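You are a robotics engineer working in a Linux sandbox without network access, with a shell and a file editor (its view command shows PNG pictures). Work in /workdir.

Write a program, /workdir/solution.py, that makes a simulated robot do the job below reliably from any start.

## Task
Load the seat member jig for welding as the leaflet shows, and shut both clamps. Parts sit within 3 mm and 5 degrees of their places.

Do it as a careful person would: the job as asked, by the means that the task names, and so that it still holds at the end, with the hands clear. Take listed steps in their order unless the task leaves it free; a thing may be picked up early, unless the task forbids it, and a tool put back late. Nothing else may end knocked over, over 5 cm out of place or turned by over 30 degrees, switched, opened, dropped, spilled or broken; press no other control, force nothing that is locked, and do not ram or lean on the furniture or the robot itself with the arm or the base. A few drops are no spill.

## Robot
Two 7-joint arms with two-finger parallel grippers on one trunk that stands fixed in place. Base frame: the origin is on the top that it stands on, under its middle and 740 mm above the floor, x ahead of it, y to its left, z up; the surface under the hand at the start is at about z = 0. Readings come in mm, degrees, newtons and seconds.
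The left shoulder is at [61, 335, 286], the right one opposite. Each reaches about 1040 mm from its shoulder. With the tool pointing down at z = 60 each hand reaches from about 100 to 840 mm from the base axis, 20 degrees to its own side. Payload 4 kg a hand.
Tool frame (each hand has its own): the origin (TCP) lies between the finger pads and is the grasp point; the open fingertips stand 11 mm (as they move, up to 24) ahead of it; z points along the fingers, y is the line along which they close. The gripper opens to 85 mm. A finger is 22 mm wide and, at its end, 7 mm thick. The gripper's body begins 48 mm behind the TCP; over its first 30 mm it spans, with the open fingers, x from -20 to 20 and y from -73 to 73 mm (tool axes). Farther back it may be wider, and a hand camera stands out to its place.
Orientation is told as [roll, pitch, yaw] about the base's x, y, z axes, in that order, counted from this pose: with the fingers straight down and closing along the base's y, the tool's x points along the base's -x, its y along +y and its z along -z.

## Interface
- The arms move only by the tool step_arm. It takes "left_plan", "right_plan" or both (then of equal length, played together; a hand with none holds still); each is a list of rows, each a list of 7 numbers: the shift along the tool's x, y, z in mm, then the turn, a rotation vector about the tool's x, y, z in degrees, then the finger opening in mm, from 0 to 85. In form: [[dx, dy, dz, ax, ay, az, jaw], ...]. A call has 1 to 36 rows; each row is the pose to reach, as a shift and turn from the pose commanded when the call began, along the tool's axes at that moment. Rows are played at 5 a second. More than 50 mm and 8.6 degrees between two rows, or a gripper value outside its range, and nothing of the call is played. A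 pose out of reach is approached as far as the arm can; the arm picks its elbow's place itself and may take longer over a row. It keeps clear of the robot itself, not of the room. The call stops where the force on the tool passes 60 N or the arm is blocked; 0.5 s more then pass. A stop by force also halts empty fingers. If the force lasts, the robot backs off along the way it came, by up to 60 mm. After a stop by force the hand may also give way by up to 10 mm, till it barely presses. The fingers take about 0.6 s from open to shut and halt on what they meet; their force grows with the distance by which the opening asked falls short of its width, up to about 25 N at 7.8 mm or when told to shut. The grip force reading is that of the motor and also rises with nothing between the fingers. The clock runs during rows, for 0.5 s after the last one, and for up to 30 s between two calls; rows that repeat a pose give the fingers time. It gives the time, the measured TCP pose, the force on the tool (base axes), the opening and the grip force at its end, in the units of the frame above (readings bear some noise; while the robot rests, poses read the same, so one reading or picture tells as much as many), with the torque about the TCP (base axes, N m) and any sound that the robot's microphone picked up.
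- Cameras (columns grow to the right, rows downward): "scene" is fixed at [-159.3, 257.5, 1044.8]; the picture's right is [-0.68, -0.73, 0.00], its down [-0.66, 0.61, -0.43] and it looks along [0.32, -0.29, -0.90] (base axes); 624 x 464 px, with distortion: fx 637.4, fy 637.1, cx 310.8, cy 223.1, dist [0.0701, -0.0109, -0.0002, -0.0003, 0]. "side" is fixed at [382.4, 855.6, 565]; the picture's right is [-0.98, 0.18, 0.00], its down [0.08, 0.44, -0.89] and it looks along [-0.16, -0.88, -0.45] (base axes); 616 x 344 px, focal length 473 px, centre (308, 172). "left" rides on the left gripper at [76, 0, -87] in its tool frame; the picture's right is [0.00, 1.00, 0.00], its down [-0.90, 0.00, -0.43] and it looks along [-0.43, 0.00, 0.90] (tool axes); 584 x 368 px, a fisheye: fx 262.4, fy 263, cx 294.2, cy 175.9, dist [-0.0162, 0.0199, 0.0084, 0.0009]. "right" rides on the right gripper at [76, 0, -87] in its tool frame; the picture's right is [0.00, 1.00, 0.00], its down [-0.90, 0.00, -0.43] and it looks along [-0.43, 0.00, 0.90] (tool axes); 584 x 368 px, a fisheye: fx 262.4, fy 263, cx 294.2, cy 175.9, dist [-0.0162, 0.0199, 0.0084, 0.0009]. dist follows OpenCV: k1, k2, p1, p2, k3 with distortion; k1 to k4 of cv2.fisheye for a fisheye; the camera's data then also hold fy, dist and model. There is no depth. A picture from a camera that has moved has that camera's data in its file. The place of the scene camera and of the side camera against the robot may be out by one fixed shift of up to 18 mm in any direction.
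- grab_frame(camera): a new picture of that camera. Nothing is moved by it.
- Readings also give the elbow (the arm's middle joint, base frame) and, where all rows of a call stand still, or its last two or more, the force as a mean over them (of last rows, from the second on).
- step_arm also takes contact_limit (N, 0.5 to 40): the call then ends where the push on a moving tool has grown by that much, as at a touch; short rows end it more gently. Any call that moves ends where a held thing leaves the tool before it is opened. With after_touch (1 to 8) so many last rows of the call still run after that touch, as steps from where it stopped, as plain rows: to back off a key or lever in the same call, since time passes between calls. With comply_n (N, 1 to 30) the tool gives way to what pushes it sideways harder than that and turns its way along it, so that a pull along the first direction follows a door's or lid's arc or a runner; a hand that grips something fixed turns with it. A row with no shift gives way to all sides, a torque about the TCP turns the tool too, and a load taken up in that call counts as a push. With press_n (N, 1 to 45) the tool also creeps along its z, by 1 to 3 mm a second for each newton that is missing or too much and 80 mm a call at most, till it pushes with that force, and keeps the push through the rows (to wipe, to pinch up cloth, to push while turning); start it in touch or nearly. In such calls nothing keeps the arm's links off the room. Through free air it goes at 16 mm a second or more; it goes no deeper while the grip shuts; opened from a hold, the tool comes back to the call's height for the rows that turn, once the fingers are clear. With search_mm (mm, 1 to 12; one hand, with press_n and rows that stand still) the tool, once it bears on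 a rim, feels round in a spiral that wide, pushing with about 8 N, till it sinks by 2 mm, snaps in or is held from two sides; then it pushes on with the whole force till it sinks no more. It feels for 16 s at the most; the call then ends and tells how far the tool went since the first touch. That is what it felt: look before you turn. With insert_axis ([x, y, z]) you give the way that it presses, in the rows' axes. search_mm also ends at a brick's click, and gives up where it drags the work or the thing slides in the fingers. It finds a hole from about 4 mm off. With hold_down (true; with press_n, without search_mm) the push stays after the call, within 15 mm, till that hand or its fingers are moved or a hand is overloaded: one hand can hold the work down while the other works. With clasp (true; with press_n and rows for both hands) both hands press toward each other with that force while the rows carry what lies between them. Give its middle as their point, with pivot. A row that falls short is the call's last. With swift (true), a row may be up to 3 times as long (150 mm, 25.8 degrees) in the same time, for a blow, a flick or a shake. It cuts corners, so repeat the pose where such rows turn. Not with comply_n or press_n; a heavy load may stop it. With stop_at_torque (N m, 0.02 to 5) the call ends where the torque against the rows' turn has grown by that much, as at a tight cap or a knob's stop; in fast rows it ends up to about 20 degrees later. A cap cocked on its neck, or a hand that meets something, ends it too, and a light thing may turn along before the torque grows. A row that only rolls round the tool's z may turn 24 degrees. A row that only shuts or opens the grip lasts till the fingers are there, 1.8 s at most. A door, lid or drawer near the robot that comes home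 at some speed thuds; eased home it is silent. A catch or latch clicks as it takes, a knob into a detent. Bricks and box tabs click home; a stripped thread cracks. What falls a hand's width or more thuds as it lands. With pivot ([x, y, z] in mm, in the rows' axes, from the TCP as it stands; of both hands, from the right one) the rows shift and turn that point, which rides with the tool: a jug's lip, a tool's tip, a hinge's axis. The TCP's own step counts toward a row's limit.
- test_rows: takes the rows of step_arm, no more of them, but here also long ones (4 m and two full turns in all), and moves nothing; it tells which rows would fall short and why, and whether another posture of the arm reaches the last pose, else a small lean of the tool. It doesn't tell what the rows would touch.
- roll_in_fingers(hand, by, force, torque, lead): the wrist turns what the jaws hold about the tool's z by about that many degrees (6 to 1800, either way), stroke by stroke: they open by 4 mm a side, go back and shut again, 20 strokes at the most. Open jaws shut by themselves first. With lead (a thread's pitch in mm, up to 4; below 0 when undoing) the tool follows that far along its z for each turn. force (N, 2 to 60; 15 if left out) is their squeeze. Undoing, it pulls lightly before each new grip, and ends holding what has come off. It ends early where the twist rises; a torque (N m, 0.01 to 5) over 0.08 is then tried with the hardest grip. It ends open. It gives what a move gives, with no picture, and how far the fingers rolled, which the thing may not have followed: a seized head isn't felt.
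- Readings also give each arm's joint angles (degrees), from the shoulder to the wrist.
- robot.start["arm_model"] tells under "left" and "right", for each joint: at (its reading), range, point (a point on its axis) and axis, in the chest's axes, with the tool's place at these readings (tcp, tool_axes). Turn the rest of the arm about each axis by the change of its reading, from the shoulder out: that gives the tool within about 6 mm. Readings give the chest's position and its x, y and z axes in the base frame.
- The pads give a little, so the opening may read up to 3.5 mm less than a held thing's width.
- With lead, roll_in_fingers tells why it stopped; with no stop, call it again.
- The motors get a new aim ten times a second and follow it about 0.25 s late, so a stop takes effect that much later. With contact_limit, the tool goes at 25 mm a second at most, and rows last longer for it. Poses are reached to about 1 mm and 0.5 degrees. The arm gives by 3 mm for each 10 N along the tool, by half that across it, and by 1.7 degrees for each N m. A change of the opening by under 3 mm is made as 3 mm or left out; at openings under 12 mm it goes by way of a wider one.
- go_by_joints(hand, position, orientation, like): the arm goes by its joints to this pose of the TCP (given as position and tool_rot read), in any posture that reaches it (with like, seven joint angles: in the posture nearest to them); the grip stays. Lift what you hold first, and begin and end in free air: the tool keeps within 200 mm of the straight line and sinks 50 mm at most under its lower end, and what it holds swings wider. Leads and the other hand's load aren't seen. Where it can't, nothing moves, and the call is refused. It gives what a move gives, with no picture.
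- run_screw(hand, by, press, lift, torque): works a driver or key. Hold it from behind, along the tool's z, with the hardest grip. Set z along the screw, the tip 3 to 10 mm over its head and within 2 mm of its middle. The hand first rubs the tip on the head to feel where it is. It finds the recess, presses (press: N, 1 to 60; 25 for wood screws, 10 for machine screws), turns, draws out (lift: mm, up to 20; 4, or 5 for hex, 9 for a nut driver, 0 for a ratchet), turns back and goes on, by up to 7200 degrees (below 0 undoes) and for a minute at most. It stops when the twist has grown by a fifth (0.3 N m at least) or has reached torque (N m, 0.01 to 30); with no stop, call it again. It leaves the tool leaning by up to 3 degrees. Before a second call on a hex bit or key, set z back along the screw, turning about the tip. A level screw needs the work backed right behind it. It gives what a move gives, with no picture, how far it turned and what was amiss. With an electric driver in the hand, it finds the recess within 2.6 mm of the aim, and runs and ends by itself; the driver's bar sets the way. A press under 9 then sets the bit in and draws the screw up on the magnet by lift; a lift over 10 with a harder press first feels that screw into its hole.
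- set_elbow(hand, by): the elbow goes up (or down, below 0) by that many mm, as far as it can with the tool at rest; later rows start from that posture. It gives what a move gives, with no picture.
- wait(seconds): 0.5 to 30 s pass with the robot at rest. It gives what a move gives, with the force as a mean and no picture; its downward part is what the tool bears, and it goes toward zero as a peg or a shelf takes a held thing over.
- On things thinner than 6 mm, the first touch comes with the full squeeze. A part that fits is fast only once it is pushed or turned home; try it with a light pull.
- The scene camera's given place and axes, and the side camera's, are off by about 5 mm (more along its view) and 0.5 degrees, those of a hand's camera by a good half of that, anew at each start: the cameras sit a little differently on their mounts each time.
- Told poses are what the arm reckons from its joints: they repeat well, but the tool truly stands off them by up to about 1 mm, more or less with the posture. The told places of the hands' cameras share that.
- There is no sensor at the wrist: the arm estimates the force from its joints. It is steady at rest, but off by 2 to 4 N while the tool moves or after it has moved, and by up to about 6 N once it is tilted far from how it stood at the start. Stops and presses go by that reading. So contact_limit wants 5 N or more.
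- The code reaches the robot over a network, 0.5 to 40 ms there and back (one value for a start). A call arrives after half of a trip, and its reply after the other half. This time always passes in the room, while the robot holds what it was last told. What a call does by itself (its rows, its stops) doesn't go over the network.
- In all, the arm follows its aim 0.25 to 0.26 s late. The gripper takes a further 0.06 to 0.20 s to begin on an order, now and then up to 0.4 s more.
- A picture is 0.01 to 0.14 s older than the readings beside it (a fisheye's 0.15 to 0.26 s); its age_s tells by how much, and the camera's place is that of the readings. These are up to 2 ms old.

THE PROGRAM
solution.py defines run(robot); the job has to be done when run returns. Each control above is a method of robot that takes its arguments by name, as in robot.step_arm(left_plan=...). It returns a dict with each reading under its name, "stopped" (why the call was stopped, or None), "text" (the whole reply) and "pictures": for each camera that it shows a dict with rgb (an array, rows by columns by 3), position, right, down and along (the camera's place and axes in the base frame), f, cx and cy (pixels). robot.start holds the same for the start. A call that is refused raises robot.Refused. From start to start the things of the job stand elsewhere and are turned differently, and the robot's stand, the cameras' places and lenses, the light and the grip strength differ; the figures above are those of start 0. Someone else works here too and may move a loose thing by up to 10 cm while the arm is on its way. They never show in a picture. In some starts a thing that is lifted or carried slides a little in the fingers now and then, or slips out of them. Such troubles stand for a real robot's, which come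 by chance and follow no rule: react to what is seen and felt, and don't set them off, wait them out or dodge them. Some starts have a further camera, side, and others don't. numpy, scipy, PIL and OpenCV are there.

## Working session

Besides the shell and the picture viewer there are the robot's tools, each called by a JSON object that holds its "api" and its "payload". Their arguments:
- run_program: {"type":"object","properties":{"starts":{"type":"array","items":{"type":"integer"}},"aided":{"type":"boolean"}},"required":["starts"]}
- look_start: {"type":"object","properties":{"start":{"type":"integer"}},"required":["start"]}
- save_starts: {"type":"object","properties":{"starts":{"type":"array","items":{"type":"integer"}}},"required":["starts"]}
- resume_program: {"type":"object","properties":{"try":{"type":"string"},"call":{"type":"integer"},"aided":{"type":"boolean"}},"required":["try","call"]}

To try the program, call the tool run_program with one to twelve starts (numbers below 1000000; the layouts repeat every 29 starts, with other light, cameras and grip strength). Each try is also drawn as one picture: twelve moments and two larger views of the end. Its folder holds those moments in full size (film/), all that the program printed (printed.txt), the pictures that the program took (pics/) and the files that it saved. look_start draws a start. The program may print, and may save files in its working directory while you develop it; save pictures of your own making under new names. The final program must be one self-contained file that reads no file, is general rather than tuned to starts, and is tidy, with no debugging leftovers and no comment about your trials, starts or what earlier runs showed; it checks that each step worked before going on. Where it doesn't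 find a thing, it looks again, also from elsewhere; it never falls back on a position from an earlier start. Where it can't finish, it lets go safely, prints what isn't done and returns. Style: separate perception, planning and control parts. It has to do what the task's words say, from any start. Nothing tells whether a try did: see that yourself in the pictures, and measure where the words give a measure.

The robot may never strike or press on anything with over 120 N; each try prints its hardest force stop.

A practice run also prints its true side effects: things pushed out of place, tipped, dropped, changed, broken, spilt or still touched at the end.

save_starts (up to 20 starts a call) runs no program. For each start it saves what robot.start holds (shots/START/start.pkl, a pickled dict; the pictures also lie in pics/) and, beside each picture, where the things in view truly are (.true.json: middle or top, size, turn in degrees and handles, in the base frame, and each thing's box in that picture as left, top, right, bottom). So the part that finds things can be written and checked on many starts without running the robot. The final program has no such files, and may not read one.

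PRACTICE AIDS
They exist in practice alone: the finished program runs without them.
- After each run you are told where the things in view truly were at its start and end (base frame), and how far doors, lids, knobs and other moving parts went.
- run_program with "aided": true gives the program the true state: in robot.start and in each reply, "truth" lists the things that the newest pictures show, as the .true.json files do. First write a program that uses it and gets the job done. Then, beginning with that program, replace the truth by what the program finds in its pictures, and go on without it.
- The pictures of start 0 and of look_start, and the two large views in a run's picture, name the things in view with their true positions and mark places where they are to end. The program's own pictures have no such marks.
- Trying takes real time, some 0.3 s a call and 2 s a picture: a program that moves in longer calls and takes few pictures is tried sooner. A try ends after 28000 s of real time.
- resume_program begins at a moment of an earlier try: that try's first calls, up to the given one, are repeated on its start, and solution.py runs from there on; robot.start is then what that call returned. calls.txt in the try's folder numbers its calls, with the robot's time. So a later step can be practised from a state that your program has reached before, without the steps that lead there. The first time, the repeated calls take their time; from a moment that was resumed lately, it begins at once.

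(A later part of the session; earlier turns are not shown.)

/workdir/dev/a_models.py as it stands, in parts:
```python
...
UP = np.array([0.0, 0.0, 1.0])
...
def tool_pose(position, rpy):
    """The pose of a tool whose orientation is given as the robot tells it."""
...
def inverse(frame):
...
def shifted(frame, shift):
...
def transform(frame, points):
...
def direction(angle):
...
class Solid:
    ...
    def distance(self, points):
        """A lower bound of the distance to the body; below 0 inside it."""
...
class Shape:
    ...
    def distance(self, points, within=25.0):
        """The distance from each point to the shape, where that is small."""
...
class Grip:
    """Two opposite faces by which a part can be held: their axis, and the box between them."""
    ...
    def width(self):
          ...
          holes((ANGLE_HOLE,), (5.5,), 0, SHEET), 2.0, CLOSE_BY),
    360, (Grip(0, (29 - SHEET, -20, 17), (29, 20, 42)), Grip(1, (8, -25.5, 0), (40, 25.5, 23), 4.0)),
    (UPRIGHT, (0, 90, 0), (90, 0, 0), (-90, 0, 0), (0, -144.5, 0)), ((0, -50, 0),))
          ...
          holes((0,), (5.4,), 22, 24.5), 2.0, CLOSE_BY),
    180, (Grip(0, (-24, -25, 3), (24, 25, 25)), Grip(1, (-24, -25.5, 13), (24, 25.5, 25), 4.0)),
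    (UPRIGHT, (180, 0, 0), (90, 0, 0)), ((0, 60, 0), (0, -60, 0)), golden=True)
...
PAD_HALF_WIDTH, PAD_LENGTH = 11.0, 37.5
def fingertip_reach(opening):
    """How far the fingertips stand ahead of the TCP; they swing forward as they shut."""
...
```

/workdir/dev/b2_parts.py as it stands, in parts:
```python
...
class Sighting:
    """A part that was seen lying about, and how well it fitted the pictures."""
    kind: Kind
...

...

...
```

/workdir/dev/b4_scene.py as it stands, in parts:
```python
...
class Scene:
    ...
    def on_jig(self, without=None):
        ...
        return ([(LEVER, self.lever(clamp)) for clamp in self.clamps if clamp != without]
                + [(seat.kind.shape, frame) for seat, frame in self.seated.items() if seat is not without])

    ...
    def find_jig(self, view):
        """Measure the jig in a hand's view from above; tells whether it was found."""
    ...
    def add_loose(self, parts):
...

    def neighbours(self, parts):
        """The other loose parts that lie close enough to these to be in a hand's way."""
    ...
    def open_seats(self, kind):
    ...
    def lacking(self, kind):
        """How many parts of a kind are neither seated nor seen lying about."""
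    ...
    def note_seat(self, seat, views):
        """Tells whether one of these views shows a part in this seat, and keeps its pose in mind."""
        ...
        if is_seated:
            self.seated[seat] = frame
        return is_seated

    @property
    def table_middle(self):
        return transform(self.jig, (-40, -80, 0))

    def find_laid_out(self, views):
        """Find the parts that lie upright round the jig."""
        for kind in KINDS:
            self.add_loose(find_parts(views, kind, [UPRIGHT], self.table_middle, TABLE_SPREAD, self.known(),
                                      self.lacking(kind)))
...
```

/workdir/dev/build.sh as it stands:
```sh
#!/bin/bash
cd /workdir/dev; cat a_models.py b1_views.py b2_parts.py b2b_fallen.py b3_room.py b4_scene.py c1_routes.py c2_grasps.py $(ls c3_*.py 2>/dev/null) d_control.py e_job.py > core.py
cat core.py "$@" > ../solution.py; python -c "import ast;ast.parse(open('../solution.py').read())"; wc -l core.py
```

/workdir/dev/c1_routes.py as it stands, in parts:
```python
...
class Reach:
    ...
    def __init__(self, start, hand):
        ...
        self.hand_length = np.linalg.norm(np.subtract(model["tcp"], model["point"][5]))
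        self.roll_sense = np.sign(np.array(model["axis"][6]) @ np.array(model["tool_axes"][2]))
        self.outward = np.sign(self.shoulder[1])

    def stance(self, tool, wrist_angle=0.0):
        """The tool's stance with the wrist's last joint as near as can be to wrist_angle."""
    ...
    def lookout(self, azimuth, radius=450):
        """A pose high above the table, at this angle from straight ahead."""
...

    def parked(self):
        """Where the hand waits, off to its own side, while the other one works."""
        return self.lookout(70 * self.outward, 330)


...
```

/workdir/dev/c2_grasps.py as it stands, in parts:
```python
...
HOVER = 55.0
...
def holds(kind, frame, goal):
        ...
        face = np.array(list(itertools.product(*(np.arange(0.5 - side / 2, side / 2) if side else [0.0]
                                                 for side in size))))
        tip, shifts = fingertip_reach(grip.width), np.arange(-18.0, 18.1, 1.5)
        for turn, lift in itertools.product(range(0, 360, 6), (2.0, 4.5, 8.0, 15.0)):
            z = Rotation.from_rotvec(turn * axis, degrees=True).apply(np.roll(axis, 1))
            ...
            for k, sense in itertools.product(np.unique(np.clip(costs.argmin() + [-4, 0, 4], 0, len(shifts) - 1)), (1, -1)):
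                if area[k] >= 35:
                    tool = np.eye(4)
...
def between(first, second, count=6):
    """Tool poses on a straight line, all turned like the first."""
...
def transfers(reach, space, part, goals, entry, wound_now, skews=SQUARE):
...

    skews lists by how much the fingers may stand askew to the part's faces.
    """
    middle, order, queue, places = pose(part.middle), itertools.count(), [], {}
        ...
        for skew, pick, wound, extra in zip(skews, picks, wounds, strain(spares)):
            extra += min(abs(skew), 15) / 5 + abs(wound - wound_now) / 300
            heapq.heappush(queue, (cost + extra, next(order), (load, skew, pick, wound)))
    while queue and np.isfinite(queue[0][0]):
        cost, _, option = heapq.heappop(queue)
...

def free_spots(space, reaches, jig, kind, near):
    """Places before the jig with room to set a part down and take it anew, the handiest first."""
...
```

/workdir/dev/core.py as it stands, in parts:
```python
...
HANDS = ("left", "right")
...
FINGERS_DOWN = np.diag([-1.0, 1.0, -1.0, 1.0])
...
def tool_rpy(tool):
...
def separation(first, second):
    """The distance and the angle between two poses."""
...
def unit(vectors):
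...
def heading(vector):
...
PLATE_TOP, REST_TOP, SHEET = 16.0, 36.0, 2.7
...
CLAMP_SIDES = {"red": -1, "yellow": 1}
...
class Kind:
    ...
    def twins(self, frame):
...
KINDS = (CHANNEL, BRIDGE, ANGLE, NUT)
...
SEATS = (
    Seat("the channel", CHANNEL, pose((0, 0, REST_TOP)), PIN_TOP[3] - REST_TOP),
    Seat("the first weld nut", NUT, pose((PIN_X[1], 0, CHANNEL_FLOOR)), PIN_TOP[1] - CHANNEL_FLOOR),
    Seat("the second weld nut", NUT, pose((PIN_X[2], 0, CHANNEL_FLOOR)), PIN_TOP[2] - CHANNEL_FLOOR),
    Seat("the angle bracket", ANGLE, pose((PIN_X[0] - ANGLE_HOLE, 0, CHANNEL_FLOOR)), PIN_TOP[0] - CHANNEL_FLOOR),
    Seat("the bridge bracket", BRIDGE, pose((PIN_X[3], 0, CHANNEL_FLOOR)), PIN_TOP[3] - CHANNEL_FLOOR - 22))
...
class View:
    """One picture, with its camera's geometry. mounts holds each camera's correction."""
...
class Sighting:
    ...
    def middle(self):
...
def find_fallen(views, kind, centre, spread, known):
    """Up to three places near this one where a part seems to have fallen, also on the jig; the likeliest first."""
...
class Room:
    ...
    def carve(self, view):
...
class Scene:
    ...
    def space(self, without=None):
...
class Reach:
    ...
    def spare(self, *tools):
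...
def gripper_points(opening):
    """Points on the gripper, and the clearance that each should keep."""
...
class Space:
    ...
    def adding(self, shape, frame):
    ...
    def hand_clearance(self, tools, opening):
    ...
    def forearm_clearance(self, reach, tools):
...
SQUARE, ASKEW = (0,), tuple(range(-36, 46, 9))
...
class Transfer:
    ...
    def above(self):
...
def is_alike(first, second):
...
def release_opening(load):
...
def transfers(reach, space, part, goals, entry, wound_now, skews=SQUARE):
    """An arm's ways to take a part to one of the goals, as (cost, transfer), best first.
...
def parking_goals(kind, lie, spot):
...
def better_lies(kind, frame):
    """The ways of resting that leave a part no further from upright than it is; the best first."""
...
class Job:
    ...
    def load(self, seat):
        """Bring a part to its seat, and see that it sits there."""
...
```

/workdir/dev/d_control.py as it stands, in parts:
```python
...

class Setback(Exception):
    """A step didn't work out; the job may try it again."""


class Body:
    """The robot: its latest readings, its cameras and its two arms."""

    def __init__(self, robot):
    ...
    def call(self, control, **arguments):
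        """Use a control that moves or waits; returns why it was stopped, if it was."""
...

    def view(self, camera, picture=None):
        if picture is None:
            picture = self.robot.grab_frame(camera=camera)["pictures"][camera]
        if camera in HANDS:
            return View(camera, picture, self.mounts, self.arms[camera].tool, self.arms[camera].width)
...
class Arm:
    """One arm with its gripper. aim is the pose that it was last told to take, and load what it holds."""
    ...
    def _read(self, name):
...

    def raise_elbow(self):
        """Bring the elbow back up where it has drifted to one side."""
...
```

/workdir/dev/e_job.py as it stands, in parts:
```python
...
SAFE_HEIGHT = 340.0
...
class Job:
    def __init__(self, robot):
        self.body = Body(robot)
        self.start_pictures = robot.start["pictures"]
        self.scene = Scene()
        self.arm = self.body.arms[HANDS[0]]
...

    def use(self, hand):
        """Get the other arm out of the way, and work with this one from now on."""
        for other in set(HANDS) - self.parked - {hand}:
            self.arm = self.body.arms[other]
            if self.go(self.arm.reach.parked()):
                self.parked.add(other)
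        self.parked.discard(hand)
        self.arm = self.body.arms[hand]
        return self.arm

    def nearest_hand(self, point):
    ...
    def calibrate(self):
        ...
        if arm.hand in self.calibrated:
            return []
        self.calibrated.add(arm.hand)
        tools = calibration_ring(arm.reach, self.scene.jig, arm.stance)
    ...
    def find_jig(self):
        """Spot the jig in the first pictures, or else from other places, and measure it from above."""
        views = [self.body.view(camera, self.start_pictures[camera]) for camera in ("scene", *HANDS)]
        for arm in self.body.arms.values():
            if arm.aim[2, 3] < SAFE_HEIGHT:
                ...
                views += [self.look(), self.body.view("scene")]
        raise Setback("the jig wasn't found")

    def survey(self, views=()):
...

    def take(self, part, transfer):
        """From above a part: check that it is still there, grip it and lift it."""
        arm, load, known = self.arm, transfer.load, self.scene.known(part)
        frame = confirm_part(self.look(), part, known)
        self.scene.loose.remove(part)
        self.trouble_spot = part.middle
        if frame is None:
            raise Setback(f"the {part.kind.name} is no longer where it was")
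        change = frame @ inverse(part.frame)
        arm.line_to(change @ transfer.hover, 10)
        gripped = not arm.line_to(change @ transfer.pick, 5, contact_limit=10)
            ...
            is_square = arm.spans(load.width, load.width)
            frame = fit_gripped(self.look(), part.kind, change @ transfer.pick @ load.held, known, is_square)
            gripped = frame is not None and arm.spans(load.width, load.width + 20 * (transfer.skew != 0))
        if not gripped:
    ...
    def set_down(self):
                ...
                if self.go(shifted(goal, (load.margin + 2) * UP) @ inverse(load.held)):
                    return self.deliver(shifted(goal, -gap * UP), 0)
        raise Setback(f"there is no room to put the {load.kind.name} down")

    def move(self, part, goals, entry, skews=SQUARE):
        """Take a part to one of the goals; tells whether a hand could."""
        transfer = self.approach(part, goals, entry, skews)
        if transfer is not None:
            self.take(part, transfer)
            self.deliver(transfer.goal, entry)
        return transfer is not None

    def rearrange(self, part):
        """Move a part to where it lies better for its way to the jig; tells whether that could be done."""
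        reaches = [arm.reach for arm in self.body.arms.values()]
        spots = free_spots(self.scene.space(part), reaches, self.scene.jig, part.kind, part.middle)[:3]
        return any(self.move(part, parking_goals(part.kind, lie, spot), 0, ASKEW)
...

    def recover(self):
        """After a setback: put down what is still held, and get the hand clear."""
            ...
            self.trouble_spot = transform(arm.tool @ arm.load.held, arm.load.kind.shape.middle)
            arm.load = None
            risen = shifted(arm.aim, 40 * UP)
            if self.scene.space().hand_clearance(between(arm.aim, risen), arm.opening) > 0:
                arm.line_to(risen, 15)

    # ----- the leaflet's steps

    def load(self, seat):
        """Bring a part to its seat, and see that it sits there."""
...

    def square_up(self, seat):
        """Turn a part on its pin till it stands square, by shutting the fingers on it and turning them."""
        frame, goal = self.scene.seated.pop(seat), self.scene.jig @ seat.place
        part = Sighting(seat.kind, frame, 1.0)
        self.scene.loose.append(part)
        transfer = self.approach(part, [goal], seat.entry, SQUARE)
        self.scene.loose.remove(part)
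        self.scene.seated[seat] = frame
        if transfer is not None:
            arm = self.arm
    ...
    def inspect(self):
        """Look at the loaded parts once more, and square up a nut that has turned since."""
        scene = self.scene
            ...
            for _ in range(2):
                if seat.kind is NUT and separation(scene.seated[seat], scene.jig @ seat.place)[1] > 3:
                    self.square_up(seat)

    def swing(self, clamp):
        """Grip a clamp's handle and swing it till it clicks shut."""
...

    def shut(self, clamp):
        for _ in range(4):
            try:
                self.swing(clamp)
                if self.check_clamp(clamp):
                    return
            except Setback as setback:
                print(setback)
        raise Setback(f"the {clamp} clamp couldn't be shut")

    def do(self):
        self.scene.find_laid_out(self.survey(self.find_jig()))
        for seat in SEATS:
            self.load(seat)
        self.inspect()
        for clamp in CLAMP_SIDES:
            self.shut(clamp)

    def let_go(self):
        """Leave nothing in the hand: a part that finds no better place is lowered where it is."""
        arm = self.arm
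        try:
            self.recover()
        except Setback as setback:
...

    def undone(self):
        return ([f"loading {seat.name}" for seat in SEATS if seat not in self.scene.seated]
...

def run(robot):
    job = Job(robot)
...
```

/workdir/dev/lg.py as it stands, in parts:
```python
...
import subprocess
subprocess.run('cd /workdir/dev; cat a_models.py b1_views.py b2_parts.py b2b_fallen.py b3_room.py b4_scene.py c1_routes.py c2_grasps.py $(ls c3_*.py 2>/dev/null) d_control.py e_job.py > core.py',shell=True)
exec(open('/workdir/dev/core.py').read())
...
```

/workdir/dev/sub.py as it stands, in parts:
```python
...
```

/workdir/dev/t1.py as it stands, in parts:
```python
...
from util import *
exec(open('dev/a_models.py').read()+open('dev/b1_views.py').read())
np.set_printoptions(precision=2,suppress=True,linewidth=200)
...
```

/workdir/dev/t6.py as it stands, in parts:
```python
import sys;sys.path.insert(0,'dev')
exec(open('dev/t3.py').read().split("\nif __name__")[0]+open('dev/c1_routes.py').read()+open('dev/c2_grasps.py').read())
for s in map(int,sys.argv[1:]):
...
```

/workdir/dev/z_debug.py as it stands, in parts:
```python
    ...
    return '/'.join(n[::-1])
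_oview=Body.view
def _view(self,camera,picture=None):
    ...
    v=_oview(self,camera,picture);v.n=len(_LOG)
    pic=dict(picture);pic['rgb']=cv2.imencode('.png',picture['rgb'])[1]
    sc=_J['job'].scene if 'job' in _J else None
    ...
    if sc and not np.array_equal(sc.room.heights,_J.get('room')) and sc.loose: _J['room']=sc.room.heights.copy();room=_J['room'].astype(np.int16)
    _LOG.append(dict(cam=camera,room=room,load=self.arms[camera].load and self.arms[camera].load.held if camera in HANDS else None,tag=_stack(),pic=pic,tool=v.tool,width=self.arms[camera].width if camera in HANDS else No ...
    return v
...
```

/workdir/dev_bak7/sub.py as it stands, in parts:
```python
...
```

```bash
cd /workdir/dev; python - <<'EOF'
from sub import sub
# grips by the real faces
sub('a_models.py','Grip(1, (8, -25.5, 0), (40, 25.5, 23), 4.0))','Grip(1, (8, -25.5, 0), (40, 25.5, 23)))')
sub('a_models.py','Grip(1, (-24, -25.5, 13), (24, 25.5, 25), 4.0))','Grip(1, (-24, -25.5, 0), (24, 25.5, 25)))')
sub('c2_grasps.py','''                                                 for side in size))))
''','''                                                 for side in size))))
        face = face[kind.shape.distance(centre + face + (grip.width / 2 - 0.7) * axis) < 0]
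''')
sub('c2_grasps.py','(2.0, 4.5, 8.0, 15.0)','(2.0, 4.5, 8.0, 11.5, 15.0)')
sub('c2_grasps.py','area[k] >= 35','area[k] >= 20')
sub('c2_grasps.py','''    skews lists by how much the fingers may stand askew to the part's faces.
''','''    skews lists by how much the fingers may stand askew to faces that they span with their width.
''')
sub('c2_grasps.py','''            extra += min(abs(skew), 15) / 5 + abs(wound - wound_now) / 300
            heapq.heappush(queue, (cost + extra, next(order), (load, skew, pick, wound)))
''','''            if not skew or load.width < 2 * PAD_HALF_WIDTH:
                extra += min(abs(skew), 18) / 3 + abs(wound - wound_now) / 300
                heapq.heappush(queue, (cost + extra, next(order), (load, skew, pick, wound)))
''')
sub('c2_grasps.py','''def free_spots(''','''def touches(part, angle):
    """Poses of the shut fingers just short of a part that they would push this way, as (cost, pose)."""
    shape, way, tips = part.kind.shape, direction(angle), gripper_points(0)[0]
    tips, steps = tips[tips[:, 2] > -10], np.arange(-shape.radius - 20, shape.radius, 1.5)
    bottom = transform(part.frame, shape.corners)[:, 2].min()
    for turn, lift, aside in itertools.product((0, 90, 180, 270), (2.5, 6, 11, 17), (0, -0.3, 0.3)):
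        place = np.r_[part.middle[:2], bottom + lift + fingertip_reach(0)] + aside * shape.radius * direction(angle + 90)
        tool = tool_pose(place, (0, 0, angle + turn))
        swept = transform(inverse(part.frame), transform(tool, tips) + steps[:, None, None] * way)
        gaps = shape.distance(swept.reshape(-1, 3)).reshape(len(steps), -1).min(1)
        for step in steps[:-3][(gaps[:-3] > 2) & (gaps[1:-2] <= 2) & (gaps[3:] < 0)]:
            yield (turn % 180 == 0) / 3 + lift / 15 + 2 * abs(aside), shifted(tool, step * way)


def shoves(reach, space, part):
    """An arm's ways to push a part to where it has more room, as first and last pose, best first."""
    points, lengths, options = transform(part.frame, part.kind.shape.points), np.arange(0, 41, 4), []
    for angle in range(0, 360, 15):
        gaps = np.minimum([space.distance(points + length * direction(angle)) for length in lengths], 15)
        free = np.cumprod(gaps.min(1) > min(gaps[0].min(), 0) - 1) * (lengths >= 12)
        room = free * (gaps.mean(1) + 20)
        if free.any():
            push = (lengths[room.argmax()] + 3) * direction(angle)
            options += [(cost - room.max(), first, shifted(first, push)) for cost, first in touches(part, angle)]
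    with_part = space.adding(part.kind.shape, part.frame)
    for _, first, last in sorted(options, key=lambda option: option[0]):
        down, up = (between(end, shifted(end, HOVER * UP), 4) for end in (first, last))
        if (reach.spare(*down, *up) > 1 and with_part.hand_clearance(down, 0) > 0
                and space.hand_clearance(between(first, last, 10) + up, 0) > 0
                and space.forearm_clearance(reach, [first, last]) > 0):
            yield first, last


def free_spots(''')
EOF
cat t37.py; cat cases.py
```

```text
from cases import *
P={**pickle.load(open('data/fallen_0.pkl','rb')),**pickle.load(open('data/fallen_1.pkl','rb'))}
only=sys.argv[2:]
for n,(name,kind,c,V,sc0) in enumerate(cases()):
    if n%2!=int(sys.argv[1]) or (only and name not in only): continue
    s,k=map(int,name.split(':'));L=pickle.load(open(f'runs/015_start{s}/log.pkl','rb'))
    sc,R=rebuild(L,k,s);part=Sighting(kind,P[name],1);sc.add_loose([part])
    if abs(transform(inverse(sc.jig),part.middle)[1])>100 and part.frame[2,2]>.99: continue
    sp=sc.space(part);seat=sc.open_seats(kind)[0];t=time.process_time()
    def best(goals,entry,sk):
        o=[(x[0],h,x[1]) for h,r in R.items() for x in itertools.islice(transfers(r,sp,part,goals,entry,0,sk),1)]
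        return min(o,key=lambda x:x[0],default=None)
    b=best(kind.twins(sc.jig@seat.place),seat.entry,SQUARE);how='seat'
    if b is None:
        spots=free_spots(sp,list(R.values()),sc.jig,kind,part.middle)[:3]
        for lie,spot in itertools.product(better_lies(kind,part.frame),spots):
            b=best(parking_goals(kind,lie,spot),0,ASKEW);how=lie
            if b: break
    print(name,kind.name,transform(inverse(sc.jig),part.middle).round(),'tilt',c['true']['tilt'],'->',*((how,round(b[0],1),b[1],'axis',b[2].load.grip.axis,'skew',b[2].skew,tool_rpy(b[2].pick).round(),tool_rpy(b[2].place).round()) if b else ('NONE',)),f'{time.process_time()-t:.0f}s',flush=True)
import sys;sys.path.insert(0,'/workdir/dev')
from lg import *
def cases(pattern='runs/015_*'):
    for r in sorted(glob.glob('/workdir/'+pattern)):
        L=pickle.load(open(r+'/log.pkl','rb'))
        for n,l in enumerate(L):
            if 'case' in l:
                c=l['case']
                for k in c['views']:
                    if L[k]['pic']['rgb'].ndim<3: L[k]['pic']['rgb']=cv2.imdecode(L[k]['pic']['rgb'],1)
                sc=Scene();sc.jig=l['jig'];sc.loose=[Sighting(KIND[k],f,1) for k,f in l['loose']];sc.seated={st:l['seated'][st.name] for st in SEATS if st.name in l['seated']}
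                yield f"{r.split('start')[-1]}:{n}",KIND[c['kind']],c,[mkview(L[k],l['mounts']) for k in c['views']],sc
if __name__=='__main__':
    ims=[]
    for name,kind,c,V,sc in cases():
        p=transform(inverse(sc.jig),c['true']['centre'])
        if abs(p[1])>100 and c['true']['tilt'] in (0,90,180): continue
        ims+=[draw(v,[],2,(np.array(c['true']['centre']),100,90),f"{name} {c['true']['tilt']}") for v in V[2:5]]
    cv2.imwrite('pics/a.png',tile(ims,9))
```

```bash
cd /workdir/dev; python - <<'EOF'
from sub import sub
# posture
sub('c1_routes.py','''        self.roll_sense = np.sign(np.array(model["axis"][6]) @ np.array(model["tool_axes"][2]))
''','''        self.swing_sense = np.sign(model["axis"][0][2])
        self.roll_sense = np.sign(np.array(model["axis"][6]) @ np.array(model["tool_axes"][2]))
''')
sub('c1_routes.py','''    def parked(self):
        """Where the hand waits, off to its own side, while the other one works."""
        return self.lookout(70 * self.outward, 330)
''','''    def usual_joints(self, azimuth):
        """About how the joints stand at a lookout, with the elbow up and the wrist unwound."""
        return [float(self.swing_sense * azimuth), 15.0, 0.0, 80.0, 0.0, 85.0, 0.0]

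    def parkings(self):
        """Where the hand can wait, off to its own side, while the other one works."""
        return [self.lookout(azimuth * self.outward, radius) for azimuth, radius in ((70, 330), (60, 420), (35, 400))]
''')
sub('d_control.py','''class Setback(Exception):
    """A step didn't work out; the job may try it again."""
''','''class Setback(Exception):
    """A step didn't work out; the job may try it again."""


class Impasse(Exception):
    """The job can't be finished."""
''')
sub('d_control.py','''    @property
    def is_holding(self):''','''    @property
    def is_tangled(self):
        """Whether the upper arm has swung round or back, or the wrist has folded the other way."""
        _, lean, roll, _, _, flex, _ = self._read("joint angles")
        return lean < -10 or abs(roll) > 110 or flex < 0

    @property
    def is_holding(self):''')
sub('d_control.py','''    def raise_elbow(self):''','''    def untangle(self, azimuth):
        """From high above the table, go by the joints to the usual posture at a lookout."""
        tool = self.reach.lookout(azimuth)
        self.body.call("go_by_joints", hand=self.hand, position=tool[:3, 3].tolist(),
                       orientation=tool_rpy(tool).tolist(), like=self.reach.usual_joints(azimuth))
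        self.aim = self.tool

    def raise_elbow(self):''')
sub('e_job.py','''    def use(self, hand):
        """Get the other arm out of the way, and work with this one from now on."""
        for other in set(HANDS) - self.parked - {hand}:
            self.arm = self.body.arms[other]
            if self.go(self.arm.reach.parked()):
                self.parked.add(other)
        self.parked.discard(hand)
        self.arm = self.body.arms[hand]
        return self.arm
''','''    def rise(self, height):
        """Go straight up by so much, if the way is clear."""
        arm = self.arm
        risen = shifted(arm.aim, height * UP)
        if height > 0 and self.scene.space().hand_clearance(between(arm.aim, risen, 20)[1:], arm.opening) > 0:
            arm.line_to(risen, 20)

    def untangle(self):
        """Bring an arm that has wound itself up back to its usual posture, high above everything."""
        arm = self.arm
        if arm.is_tangled:
            azimuth = np.clip(heading(arm.aim[:3, 3] - arm.reach.shoulder), -50, 50)
            if not self.go(arm.reach.lookout(azimuth)):
                self.rise(SAFE_HEIGHT + 40 - arm.aim[2, 3])
            if arm.aim[2, 3] > SAFE_HEIGHT:
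                arm.untangle(azimuth)

    def use(self, hand):
        """Get the other arm out of the way, and work with this one from now on."""
        for other in set(HANDS) - self.parked - {hand}:
            self.arm = self.body.arms[other]
            self.untangle()
            if not any(map(self.go, self.arm.reach.parkings())):
                raise Setback(f"the {other} arm can't get out of the way")
            self.parked.add(other)
        self.parked.discard(hand)
        self.arm = self.body.arms[hand]
        self.untangle()
        return self.arm
''')
sub('e_job.py','''            arm.load = None
            risen = shifted(arm.aim, 40 * UP)
            if self.scene.space().hand_clearance(between(arm.aim, risen), arm.opening) > 0:
                arm.line_to(risen, 15)
''','''            arm.load = None
            self.rise(40)
''')
sub('e_job.py','''    def take(self, part, transfer):
        """From above a part: check that it is still there, grip it and lift it."""
        arm, load, known = self.arm, transfer.load, self.scene.known(part)
        frame = confirm_part(self.look(), part, known)
        self.scene.loose.remove(part)
        self.trouble_spot = part.middle
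        if frame is None:
            raise Setback(f"the {part.kind.name} is no longer where it was")
        change = frame @ inverse(part.frame)
''','''    def claim(self, part):
        """From above a part that is about to be moved, check that it is still there; returns by how much it is off."""
        frame = confirm_part(self.look(), part, self.scene.known(part))
        self.scene.loose.remove(part)
        self.trouble_spot = part.middle
        if frame is None:
            raise Setback(f"the {part.kind.name} is no longer where it was")
        return frame @ inverse(part.frame)

    def take(self, part, transfer):
        """From above a part, grip it and lift it."""
        arm, load, change, known = self.arm, transfer.load, self.claim(part), self.scene.known()
''')
sub('e_job.py','''change @ transfer.pick @ load.held, known, is_square)''','''change @ transfer.pick @ load.held, known,
                                is_square and not transfer.skew)''')
sub('e_job.py','''                    return self.deliver(shifted(goal, -gap * UP), 0)
        raise Setback(f"there is no room to put the {load.kind.name} down")
''','''                    return self.deliver(shifted(goal, -gap * UP), 0)
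        height = 2 * load.kind.shape.radius + 60
        for spot, yaw in itertools.product(spots, (0, 90, -90, 180)):
            if self.go(tool_pose(spot + height * UP, (0, 0, arm.stance[5] + yaw))):
                return self.put_down_here()
        raise Setback(f"there is no room to put the {load.kind.name} down")

    def put_down_here(self):
        """Lower the held part till something touches, and let go."""
        arm = self.arm
        arm.line_to(shifted(arm.aim, -arm.aim[2, 3] * UP), 5, contact_limit=8)
        arm.set_jaws(release_opening(arm.load) + 10)
        arm.load, self.trouble_spot = None, arm.aim[:3, 3]
        arm.line_to(shifted(arm.aim, 80 * UP), 10)
''')
sub('e_job.py','''    def recover(self):''','''    def shove(self, part):
        """Push a part that the fingers can't get round to where it has more room; tells whether a hand could."""
        for hand in sorted(HANDS, key=lambda hand: hand != self.nearest_hand(part.middle)):
            options = shoves(self.body.arms[hand].reach, self.scene.space(part), part)
            fresh = (ends for ends in options if not any(is_alike(ends[0], pick) for pick in self.failed_picks))
            for first, last in itertools.islice(fresh, 6):
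                arm = self.use(hand)
                self.calibrate()
                arm.set_jaws(0)
                self.failed_picks.append(first)
                if self.go(shifted(first, HOVER * UP)):
                    change = self.claim(part)
                    arm.line_to(change @ shifted(first, HOVER * UP), 10)
                    if not arm.line_to(change @ first, 5, contact_limit=10):
                        arm.line_to(change @ last, 3, contact_limit=12)
                        arm.line_to(shifted(arm.aim, 3 * unit((first - last)[:3, 3])), 3)
                    arm.line_to(shifted(arm.aim, HOVER * UP), 10)
                    return True
        return False

    def look_again(self, part):
        """Learn more of the room round a part that no hand can get at, and have it found anew."""
        for view in self.look_round(part.middle, 300, 3):
            self.scene.room.carve(view)
        self.scene.loose.remove(part)
        self.trouble_spot = part.middle

    def recover(self):''')
s=open('e_job.py').read()
a=s.index('    def load(self, seat):');b=s.index('    def square_up')
s=s[:a]+'''    def take_stock(self):
        """Find the jig and the parts round it; tells whether the jig was found."""
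        views = self.find_jig()
        if views:
            self.scene.find_laid_out(self.survey(views))
        return bool(views)

    def load(self, seat):
        """Bring a part to its seat, or else nearer to it; tells whether it is seen to sit there."""
        scene = self.scene
        self.recover()
        for kind in (*KINDS, seat.kind):
            if scene.lacking(kind) > 0:
                self.search(kind)
        if seat in scene.seated:
            return True
        parts = scene.next_parts(seat.kind)
        if not parts:
            raise Impasse(f"{seat.name} is nowhere to be seen")
        if any(self.move(part, seat.kind.twins(scene.jig @ seat.place), seat.entry) for part in parts):
            return scene.note_seat(seat, [self.look()])
        if not any(map(self.rearrange, parts + scene.neighbours(parts))) and not any(map(self.shove, parts)):
            self.look_again(parts[0])
        return False

'''+s[b:]
a=s.index('    def shut(self, clamp):');b=s.index('    def undone')
s=s[:a]+'''    def shut(self, clamp):
        """Swing a clamp's handle; tells whether the clamp is seen to be shut."""
        self.swing(clamp)
        return self.check_clamp(clamp)

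    def do(self):
        insist("finding the jig", 2, self.take_stock)
        for seat in SEATS:
            insist(f"loading {seat.name}", 12, self.load, seat)
        insist("checking the parts", 3, self.inspect)
        for clamp in CLAMP_SIDES:
            insist(f"shutting the {clamp} clamp", 4, self.shut, clamp)

    def let_go(self):
        """Leave nothing in the hand: a part that finds no better place is lowered where it is."""
        for step in (self.recover, self.put_down_here):
            try:
                if self.arm.is_holding:
                    step()
            except Setback as setback:
                print(setback)

'''+s[b:]
a=s.index('def run(robot):')
s=s[:a]+'''def insist(what, tries, step, *arguments):
    """Repeat a step, after a setback too, till it tells that it has worked."""
    for _ in range(tries):
        try:
            if step(*arguments):
                return
        except Setback as setback:
            print(setback)
    raise Impasse(f"{what} didn't work out")


def run(robot):
    job = Job(robot)
    try:
        job.do()
    except Exception as trouble:
        print(trouble)
        job.let_go()
    print("Not done: " + ", ".join(job.undone()) if job.undone() else "The jig is loaded and both clamps are shut.")
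'''
open('e_job.py','w').write(s)
sub('e_job.py','''        """Spot the jig in the first pictures, or else from other places, and measure it from above."""
        views = [self.body.view(camera, self.start_pictures[camera]) for camera in ("scene", *HANDS)]
''','''        """Spot the jig, from other places too, and measure it from above; returns the hands' views if it did."""
        views = [self.body.view(camera) for camera in ("scene", *HANDS)]
''')
sub('e_job.py','''        raise Setback("the jig wasn't found")
''','''        return []
''')
sub('e_job.py','''        self.start_pictures = robot.start["pictures"]
''','')
sub('d_control.py','''    def view(self, camera, picture=None):
        if picture is None:
            picture = self.robot.grab_frame(camera=camera)["pictures"][camera]
''','''    def view(self, camera):
        picture = self.robot.grab_frame(camera=camera)["pictures"][camera]
''')
sub('e_job.py','''        """Look at the loaded parts once more, and square up a nut that has turned since."""''','''        """Look at the loaded parts once more and square up a nut that has turned; tells whether they were seen."""''')
sub('e_job.py','''                    self.square_up(seat)
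''','''                    self.square_up(seat)
        return bool(views)
''')
sub('b4_scene.py','''    def neighbours(self, parts):''','''    def next_parts(self, kind):
        """The loose parts of a kind; only those that have fallen on the jig if there are any, as they are in the way."""
        parts = [part for part in self.loose if part.kind is kind]
        return [part for part in parts if part.middle[2] > REST_TOP] or parts

    def neighbours(self, parts):''')
# debug
s=open('z_debug.py').read()
a=s.index("_oview=Body.view");b=s.index("    pic=dict(picture)")
s=s[:a]+'''def _view(self,camera):
    r=self.robot.grab_frame(camera=camera);picture=r['pictures'][camera];tr=r.get('truth');tr=tr['things'] if isinstance(tr,dict) else tr
    v=View(camera,picture,self.mounts,self.arms[camera].tool,self.arms[camera].width) if camera in HANDS else View(camera,picture,self.mounts);v.n=len(_LOG)
'''+s[b:]
s=s.replace('''def run(robot):''','''_olg=Job.let_go
def _lg(self): print(' '+traceback.format_exc());_olg(self)
Job.let_go=_lg
_oun=Arm.untangle
def _un(self,az):
    j=self._read('joint angles');_oun(self,az);print('  untangled',self.hand,j,'->',self._read('joint angles'))
Arm.untangle=_un
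_osh=Job.shove
def _sh(self,part):
    d=_desc(self.scene,part);t=time.process_time();r=_osh(self,part);print('  shove',d,r,f'{time.process_time()-t:.0f}s');return r
Job.shove=_sh
def run(robot):''')
open('z_debug.py','w').write(s)
EOF
grep -n "def find_jig" -A22 e_job.py; ./build.sh z_debug.py z_inject.py
```

```text
109:    def find_jig(self):
110-        """Spot the jig, from other places too, and measure it from above; returns the hands' views if it did."""
111-        views = [self.body.view(camera) for camera in ("scene", *HANDS)]
112-        for arm in self.body.arms.values():
113-            if arm.aim[2, 3] < SAFE_HEIGHT:
114-                arm.line_to(shifted(arm.aim, (SAFE_HEIGHT - arm.aim[2, 3]) * UP))
115-        for hand, azimuth in itertools.product(HANDS, (0, -35, 35, 0)):
116-            rough = spot_jig(views)
117-            if rough is not None:
118-                self.use(self.nearest_hand(rough[:3, 3]))
119-                view = self.look_at(rough[:3, 3], 410, heading(rough[:3, 1]), [view.eye for view in views[3:]])
120-                if view is not None:
121-                    views.append(view)
122-                    if self.scene.find_jig(view):
123-                        return [view for view in views if view.camera in HANDS]
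124-            if self.go(self.use(hand).reach.lookout(azimuth)):
125-                views += [self.look(), self.body.view("scene")]
126-        return []
127-
128-    def survey(self, views=()):
129-        """These views and more of the table all round the jig; they also show where the room is free."""
130-        views = list(views)
131-        points = [transform(self.scene.jig, (*place, 0)) for place in SURVEY]
2326 core.py
```

```bash
cd /workdir/dev; python - <<'EOF'
from sub import sub
sub('b4_scene.py','''                + [(seat.kind.shape, frame) for seat, frame in self.seated.items() if seat is not without])''','''                + [(part.kind.shape, part.frame) for seat, part in self.seated.items() if without not in (seat, part)])''')
sub('b4_scene.py','self.seated[seat] = frame','self.seated[seat] = Sighting(seat.kind, frame, support)')
sub('b2_parts.py','"""A part that was seen lying about, and how well it fitted the pictures."""','"""A part that was seen, and how well it fitted the pictures."""')
sub('e_job.py','''        frame, goal = self.scene.seated.pop(seat), self.scene.jig @ seat.place
        part = Sighting(seat.kind, frame, 1.0)
        self.scene.loose.append(part)
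        transfer = self.approach(part, [goal], seat.entry, SQUARE)
        self.scene.loose.remove(part)
        self.scene.seated[seat] = frame
''','''        transfer = self.approach(self.scene.seated[seat], [self.scene.jig @ seat.place], seat.entry, SQUARE)
''')
sub('e_job.py','separation(scene.seated[seat], ','separation(scene.seated[seat].frame, ')
sub('z_debug.py','{s.name:f for s,f in sc.seated.items()}','{s.name:f.frame for s,f in sc.seated.items()}')
sub('lg.py',"sc.seated={st:l['seated'][st.name] for","sc.seated={st:Sighting(st.kind,l['seated'][st.name],1) for")
sub('cases.py',"sc.seated={st:l['seated'][st.name] for","sc.seated={st:Sighting(st.kind,l['seated'][st.name],1) for")
EOF
cat > t46.py <<'EOF'
from lg import *
import sys
# plan for the fallen part in a logged state: RUN:n:kindprefix
for a in sys.argv[1:]:
    run,n,kn=a.split(':');n=int(n);s=int(run.split('start')[1])
    L=pickle.load(open(f'/workdir/runs/{run}/log.pkl','rb'));n=min(n,len(L)-1)
    sc,R=rebuild(L,n,s)
    kind=[k for k in KINDS if k.name.startswith(kn)][0]
    if sc.lacking(kind)>0:
        for x in L[:n+1]:
            if x['pic']['rgb'].ndim<3: x['pic']['rgb']=cv2.imdecode(x['pic']['rgb'],1)
        V=[mkview(x,L[n]['mounts']) for x in L[n-2:n+1]]
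        c=[t for x in L[n-2:n+1] for t in x['truth'] if kind.name in t['name'] and np.linalg.norm(np.array(t['centre'])-np.array(V[-1].tool[:3,3]))<250]
        c=max(c,key=lambda t:t['tilt'])
        sc.add_loose(find_fallen(V,kind,np.array(c['centre'],float),12,sc.known())[:1])
    for part in sc.next_parts(kind):
        sp=sc.space(part);seat=sc.open_seats(kind)[0];t=time.process_time()
        def best(goals,entry,sk):
            o=[(x[0],h,x[1]) for h,r in R.items() for x in itertools.islice(transfers(r,sp,part,goals,entry,0,sk),1)]
            return min(o,key=lambda x:x[0],default=None)
        b=best(kind.twins(sc.jig@seat.place),seat.entry,SQUARE);how='seat'
        if b is None:
            spots=free_spots(sp,list(R.values()),sc.jig,kind,part.middle)[:1]
            for lie,spot in itertools.product(better_lies(kind,part.frame),spots):
                b=best(parking_goals(kind,lie,spot),0,ASKEW);how=lie
                if b: break
        J=inverse(sc.jig)
        print(a,transform(J,part.middle).round(),tool_rpy(J@part.frame@FINGERS_DOWN).round(),'->',*((how,round(b[0],1),b[1],'axis',b[2].load.grip.axis,'skew',b[2].skew,tool_rpy(b[2].pick).round(),tool_rpy(b[2].place).round()) if b else ('NONE',)),f'{time.process_time()-t:.0f}s',flush=True)
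        for h,r in R.items():
            t=time.process_time();o=list(itertools.islice(shoves(r,sp,part),2))
            print('   shove',h,[((J@f)[:3,3].round(),(J@l)[:3,3].round(),tool_rpy(J@f)[2].round()) for f,l in o],f'{time.process_time()-t:.0f}s')
EOF
python t46.py 020_start109:19:chan 020_start107:53:weld 020_start103:52:weld 020_start101:67:bri
```

```text
020_start109:19:chan [  4. -99.   8.] [ 0. -0. -1.] -> NONE 44s
   shove left [(array([   4., -111.,   31.]), array([   4., -126.,   31.]), np.float64(0.0)), (array([   4., -111.,   31.]), array([   4., -126.,   31.]), np.float64(-180.0))] 9s
   shove right [(array([-139., -103.,   27.]), array([ -98., -114.,   27.]), np.float64(75.0)), (array([-139., -103.,   27.]), array([ -98., -114.,   27.]), np.float64(-105.0))] 10s
020_start107:53:weld [-58. -12.  42.] [ 0.  0. -5.] -> seat 25.9 left axis 0 skew 0 [ -0. -48. 130.] [ -0. -48. 135.] 7s
   shove left [] 4s
   shove right [] 2s
020_start103:52:weld [-33. -15.  48.] [  90.    0. -179.] -> (90, 0, 0) 8.5 right axis 0 skew 0 [  -0.    0. -179.] [   0.    0. -150.] 22s
   shove left [(array([-19.,   2.,  79.]), array([-40., -35.,  79.]), np.float64(-120.0)), (array([-19.,   2.,  79.]), array([-40., -35.,  79.]), np.float64(60.0))] 2s
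   shove right [(array([-19.,   2.,  79.]), array([-40., -35.,  79.]), np.float64(-120.0)), (array([-19.,   2.,  79.]), array([-40., -35.,  79.]), np.float64(60.0))] 2s
020_start101:67:bri [  86. -167.   13.] [-180.    0.  -38.] -> (180, 0, 0) 12.1 left axis 1 skew 0 [  -0.   -0. -128.] [   0.    0. -120.] 4s
   shove left [(array([ 138., -153.,   28.]), array([ 123., -157.,   28.]), np.float64(-75.0)), (array([ 123., -145.,   28.]), array([ 110., -153.,   28.]), np.float64(-60.0))] 10s
   shove right [] 11s
```

```bash
cd /workdir/dev; python - <<'EOF'
from sub import sub
sub('c2_grasps.py','''    points, lengths, options = transform(part.frame, part.kind.shape.points), np.arange(0, 41, 4), []
    for angle in range(0, 360, 15):
        gaps = np.minimum([space.distance(points + length * direction(angle)) for length in lengths], 15)
        free = np.cumprod(gaps.min(1) > min(gaps[0].min(), 0) - 1) * (lengths >= 12)
        room = free * (gaps.mean(1) + 20)
        if free.any():
''','''    points, lengths, options = transform(part.frame, part.kind.shape.points) + 2 * UP, np.arange(0, 41, 2), []
    for angle in range(0, 360, 15):
        gaps = np.array([space.distance(points + length * direction(angle)) for length in lengths])
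        is_free = np.cumprod(np.all(gaps > min(gaps[0].min(), 0) - 0.5, 1)) * (lengths > 2)
        room = is_free * (np.minimum(gaps, 25).mean(1) + lengths / 40)
        if is_free.any():
''')
EOF
sed -i 's/for lie,spot in itertools.product(better_lies(kind,part.frame),spots):/for lie,spot in itertools.product(better_lies(kind,part.frame),spots*0):/' t46.py; python t46.py 020_start109:19:chan 020_start107:53:weld 020_start103:52:weld 020_start101:67:bri | sed 's/array//g;s/np.float64//g'
```

```text
020_start109:19:chan [  4. -99.   8.] [ 0. -0. -1.] -> NONE 22s
   shove left [(([ -60., -109.,   31.]), ([ -23., -131.,   31.]), (60.0)), (([ -60., -109.,   31.]), ([ -23., -131.,   31.]), (-120.0))] 12s
   shove right [(([ -94., -109.,   36.]), ([-131., -131.,   36.]), (-150.0)), (([-139., -103.,   27.]), ([ -98., -114.,   27.]), (75.0))] 12s
020_start107:53:weld [-58. -12.  42.] [ 0.  0. -5.] -> seat 25.9 left axis 0 skew 0 [ -0. -48. 130.] [ -0. -48. 135.] 7s
   shove left [(([-75.,   5.,  68.]), ([-70.,  -0.,  68.]), (45.0)), (([-75.,   5.,  68.]), ([-70.,  -0.,  68.]), (-135.0))] 3s
   shove right [] 2s
020_start103:52:weld [-33. -15.  48.] [  90.    0. -179.] -> NONE 1s
   shove left [(([-10., -15.,  73.]), ([-51., -15.,  73.]), (-180.0)), (([-10., -15.,  73.]), ([-51., -15.,  73.]), (0.0))] 1s
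   shove right [(([-10., -15.,  73.]), ([-51., -15.,  73.]), (-180.0)), (([-10., -15.,  73.]), ([-51., -15.,  73.]), (0.0))] 1s
020_start101:67:bri [  86. -167.   13.] [-180.    0.  -38.] -> NONE 1s
   shove left [(([ 138., -153.,   28.]), ([  96., -164.,   28.]), (-75.0)), (([ 123., -145.,   28.]), ([  86., -167.,   28.]), (-60.0))] 10s
   shove right [] 11s
```

```bash
cd /workdir/dev; python - <<'EOF'
from sub import sub
sub('c2_grasps.py','''        for step in steps[:-3][(gaps[:-3] > 2) & (gaps[1:-2] <= 2) & (gaps[3:] < 0)]:
            yield (turn % 180 == 0) / 3 + lift / 15 + 2 * abs(aside), shifted(tool, step * way)
''','''        for k in np.flatnonzero((gaps[:-3] > 2) & (gaps[1:-2] <= 2) & (gaps[3:] < 0)):
            glancing = 1.5 - (gaps[k] - gaps[k + 1])
            yield 3 * glancing + (turn % 180 == 0) / 3 + lift / 15 + 2 * abs(aside), shifted(tool, steps[k] * way)
''')
EOF
python t46.py 020_start109:19:chan | sed 's/array//g;s/np.float64//g'; ./build.sh z_debug.py z_inject.py
```

```text
020_start109:19:chan [  4. -99.   8.] [ 0. -0. -1.] -> NONE 22s
   shove left [(([   4., -111.,   31.]), ([   4., -136.,   31.]), (0.0)), (([   4., -111.,   31.]), ([   4., -136.,   31.]), (-180.0))] 11s
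   shove right [(([-139., -103.,   27.]), ([ -98., -114.,   27.]), (75.0)), (([-139., -103.,   27.]), ([ -98., -114.,   27.]), (-105.0))] 12s
2322 core.py
```

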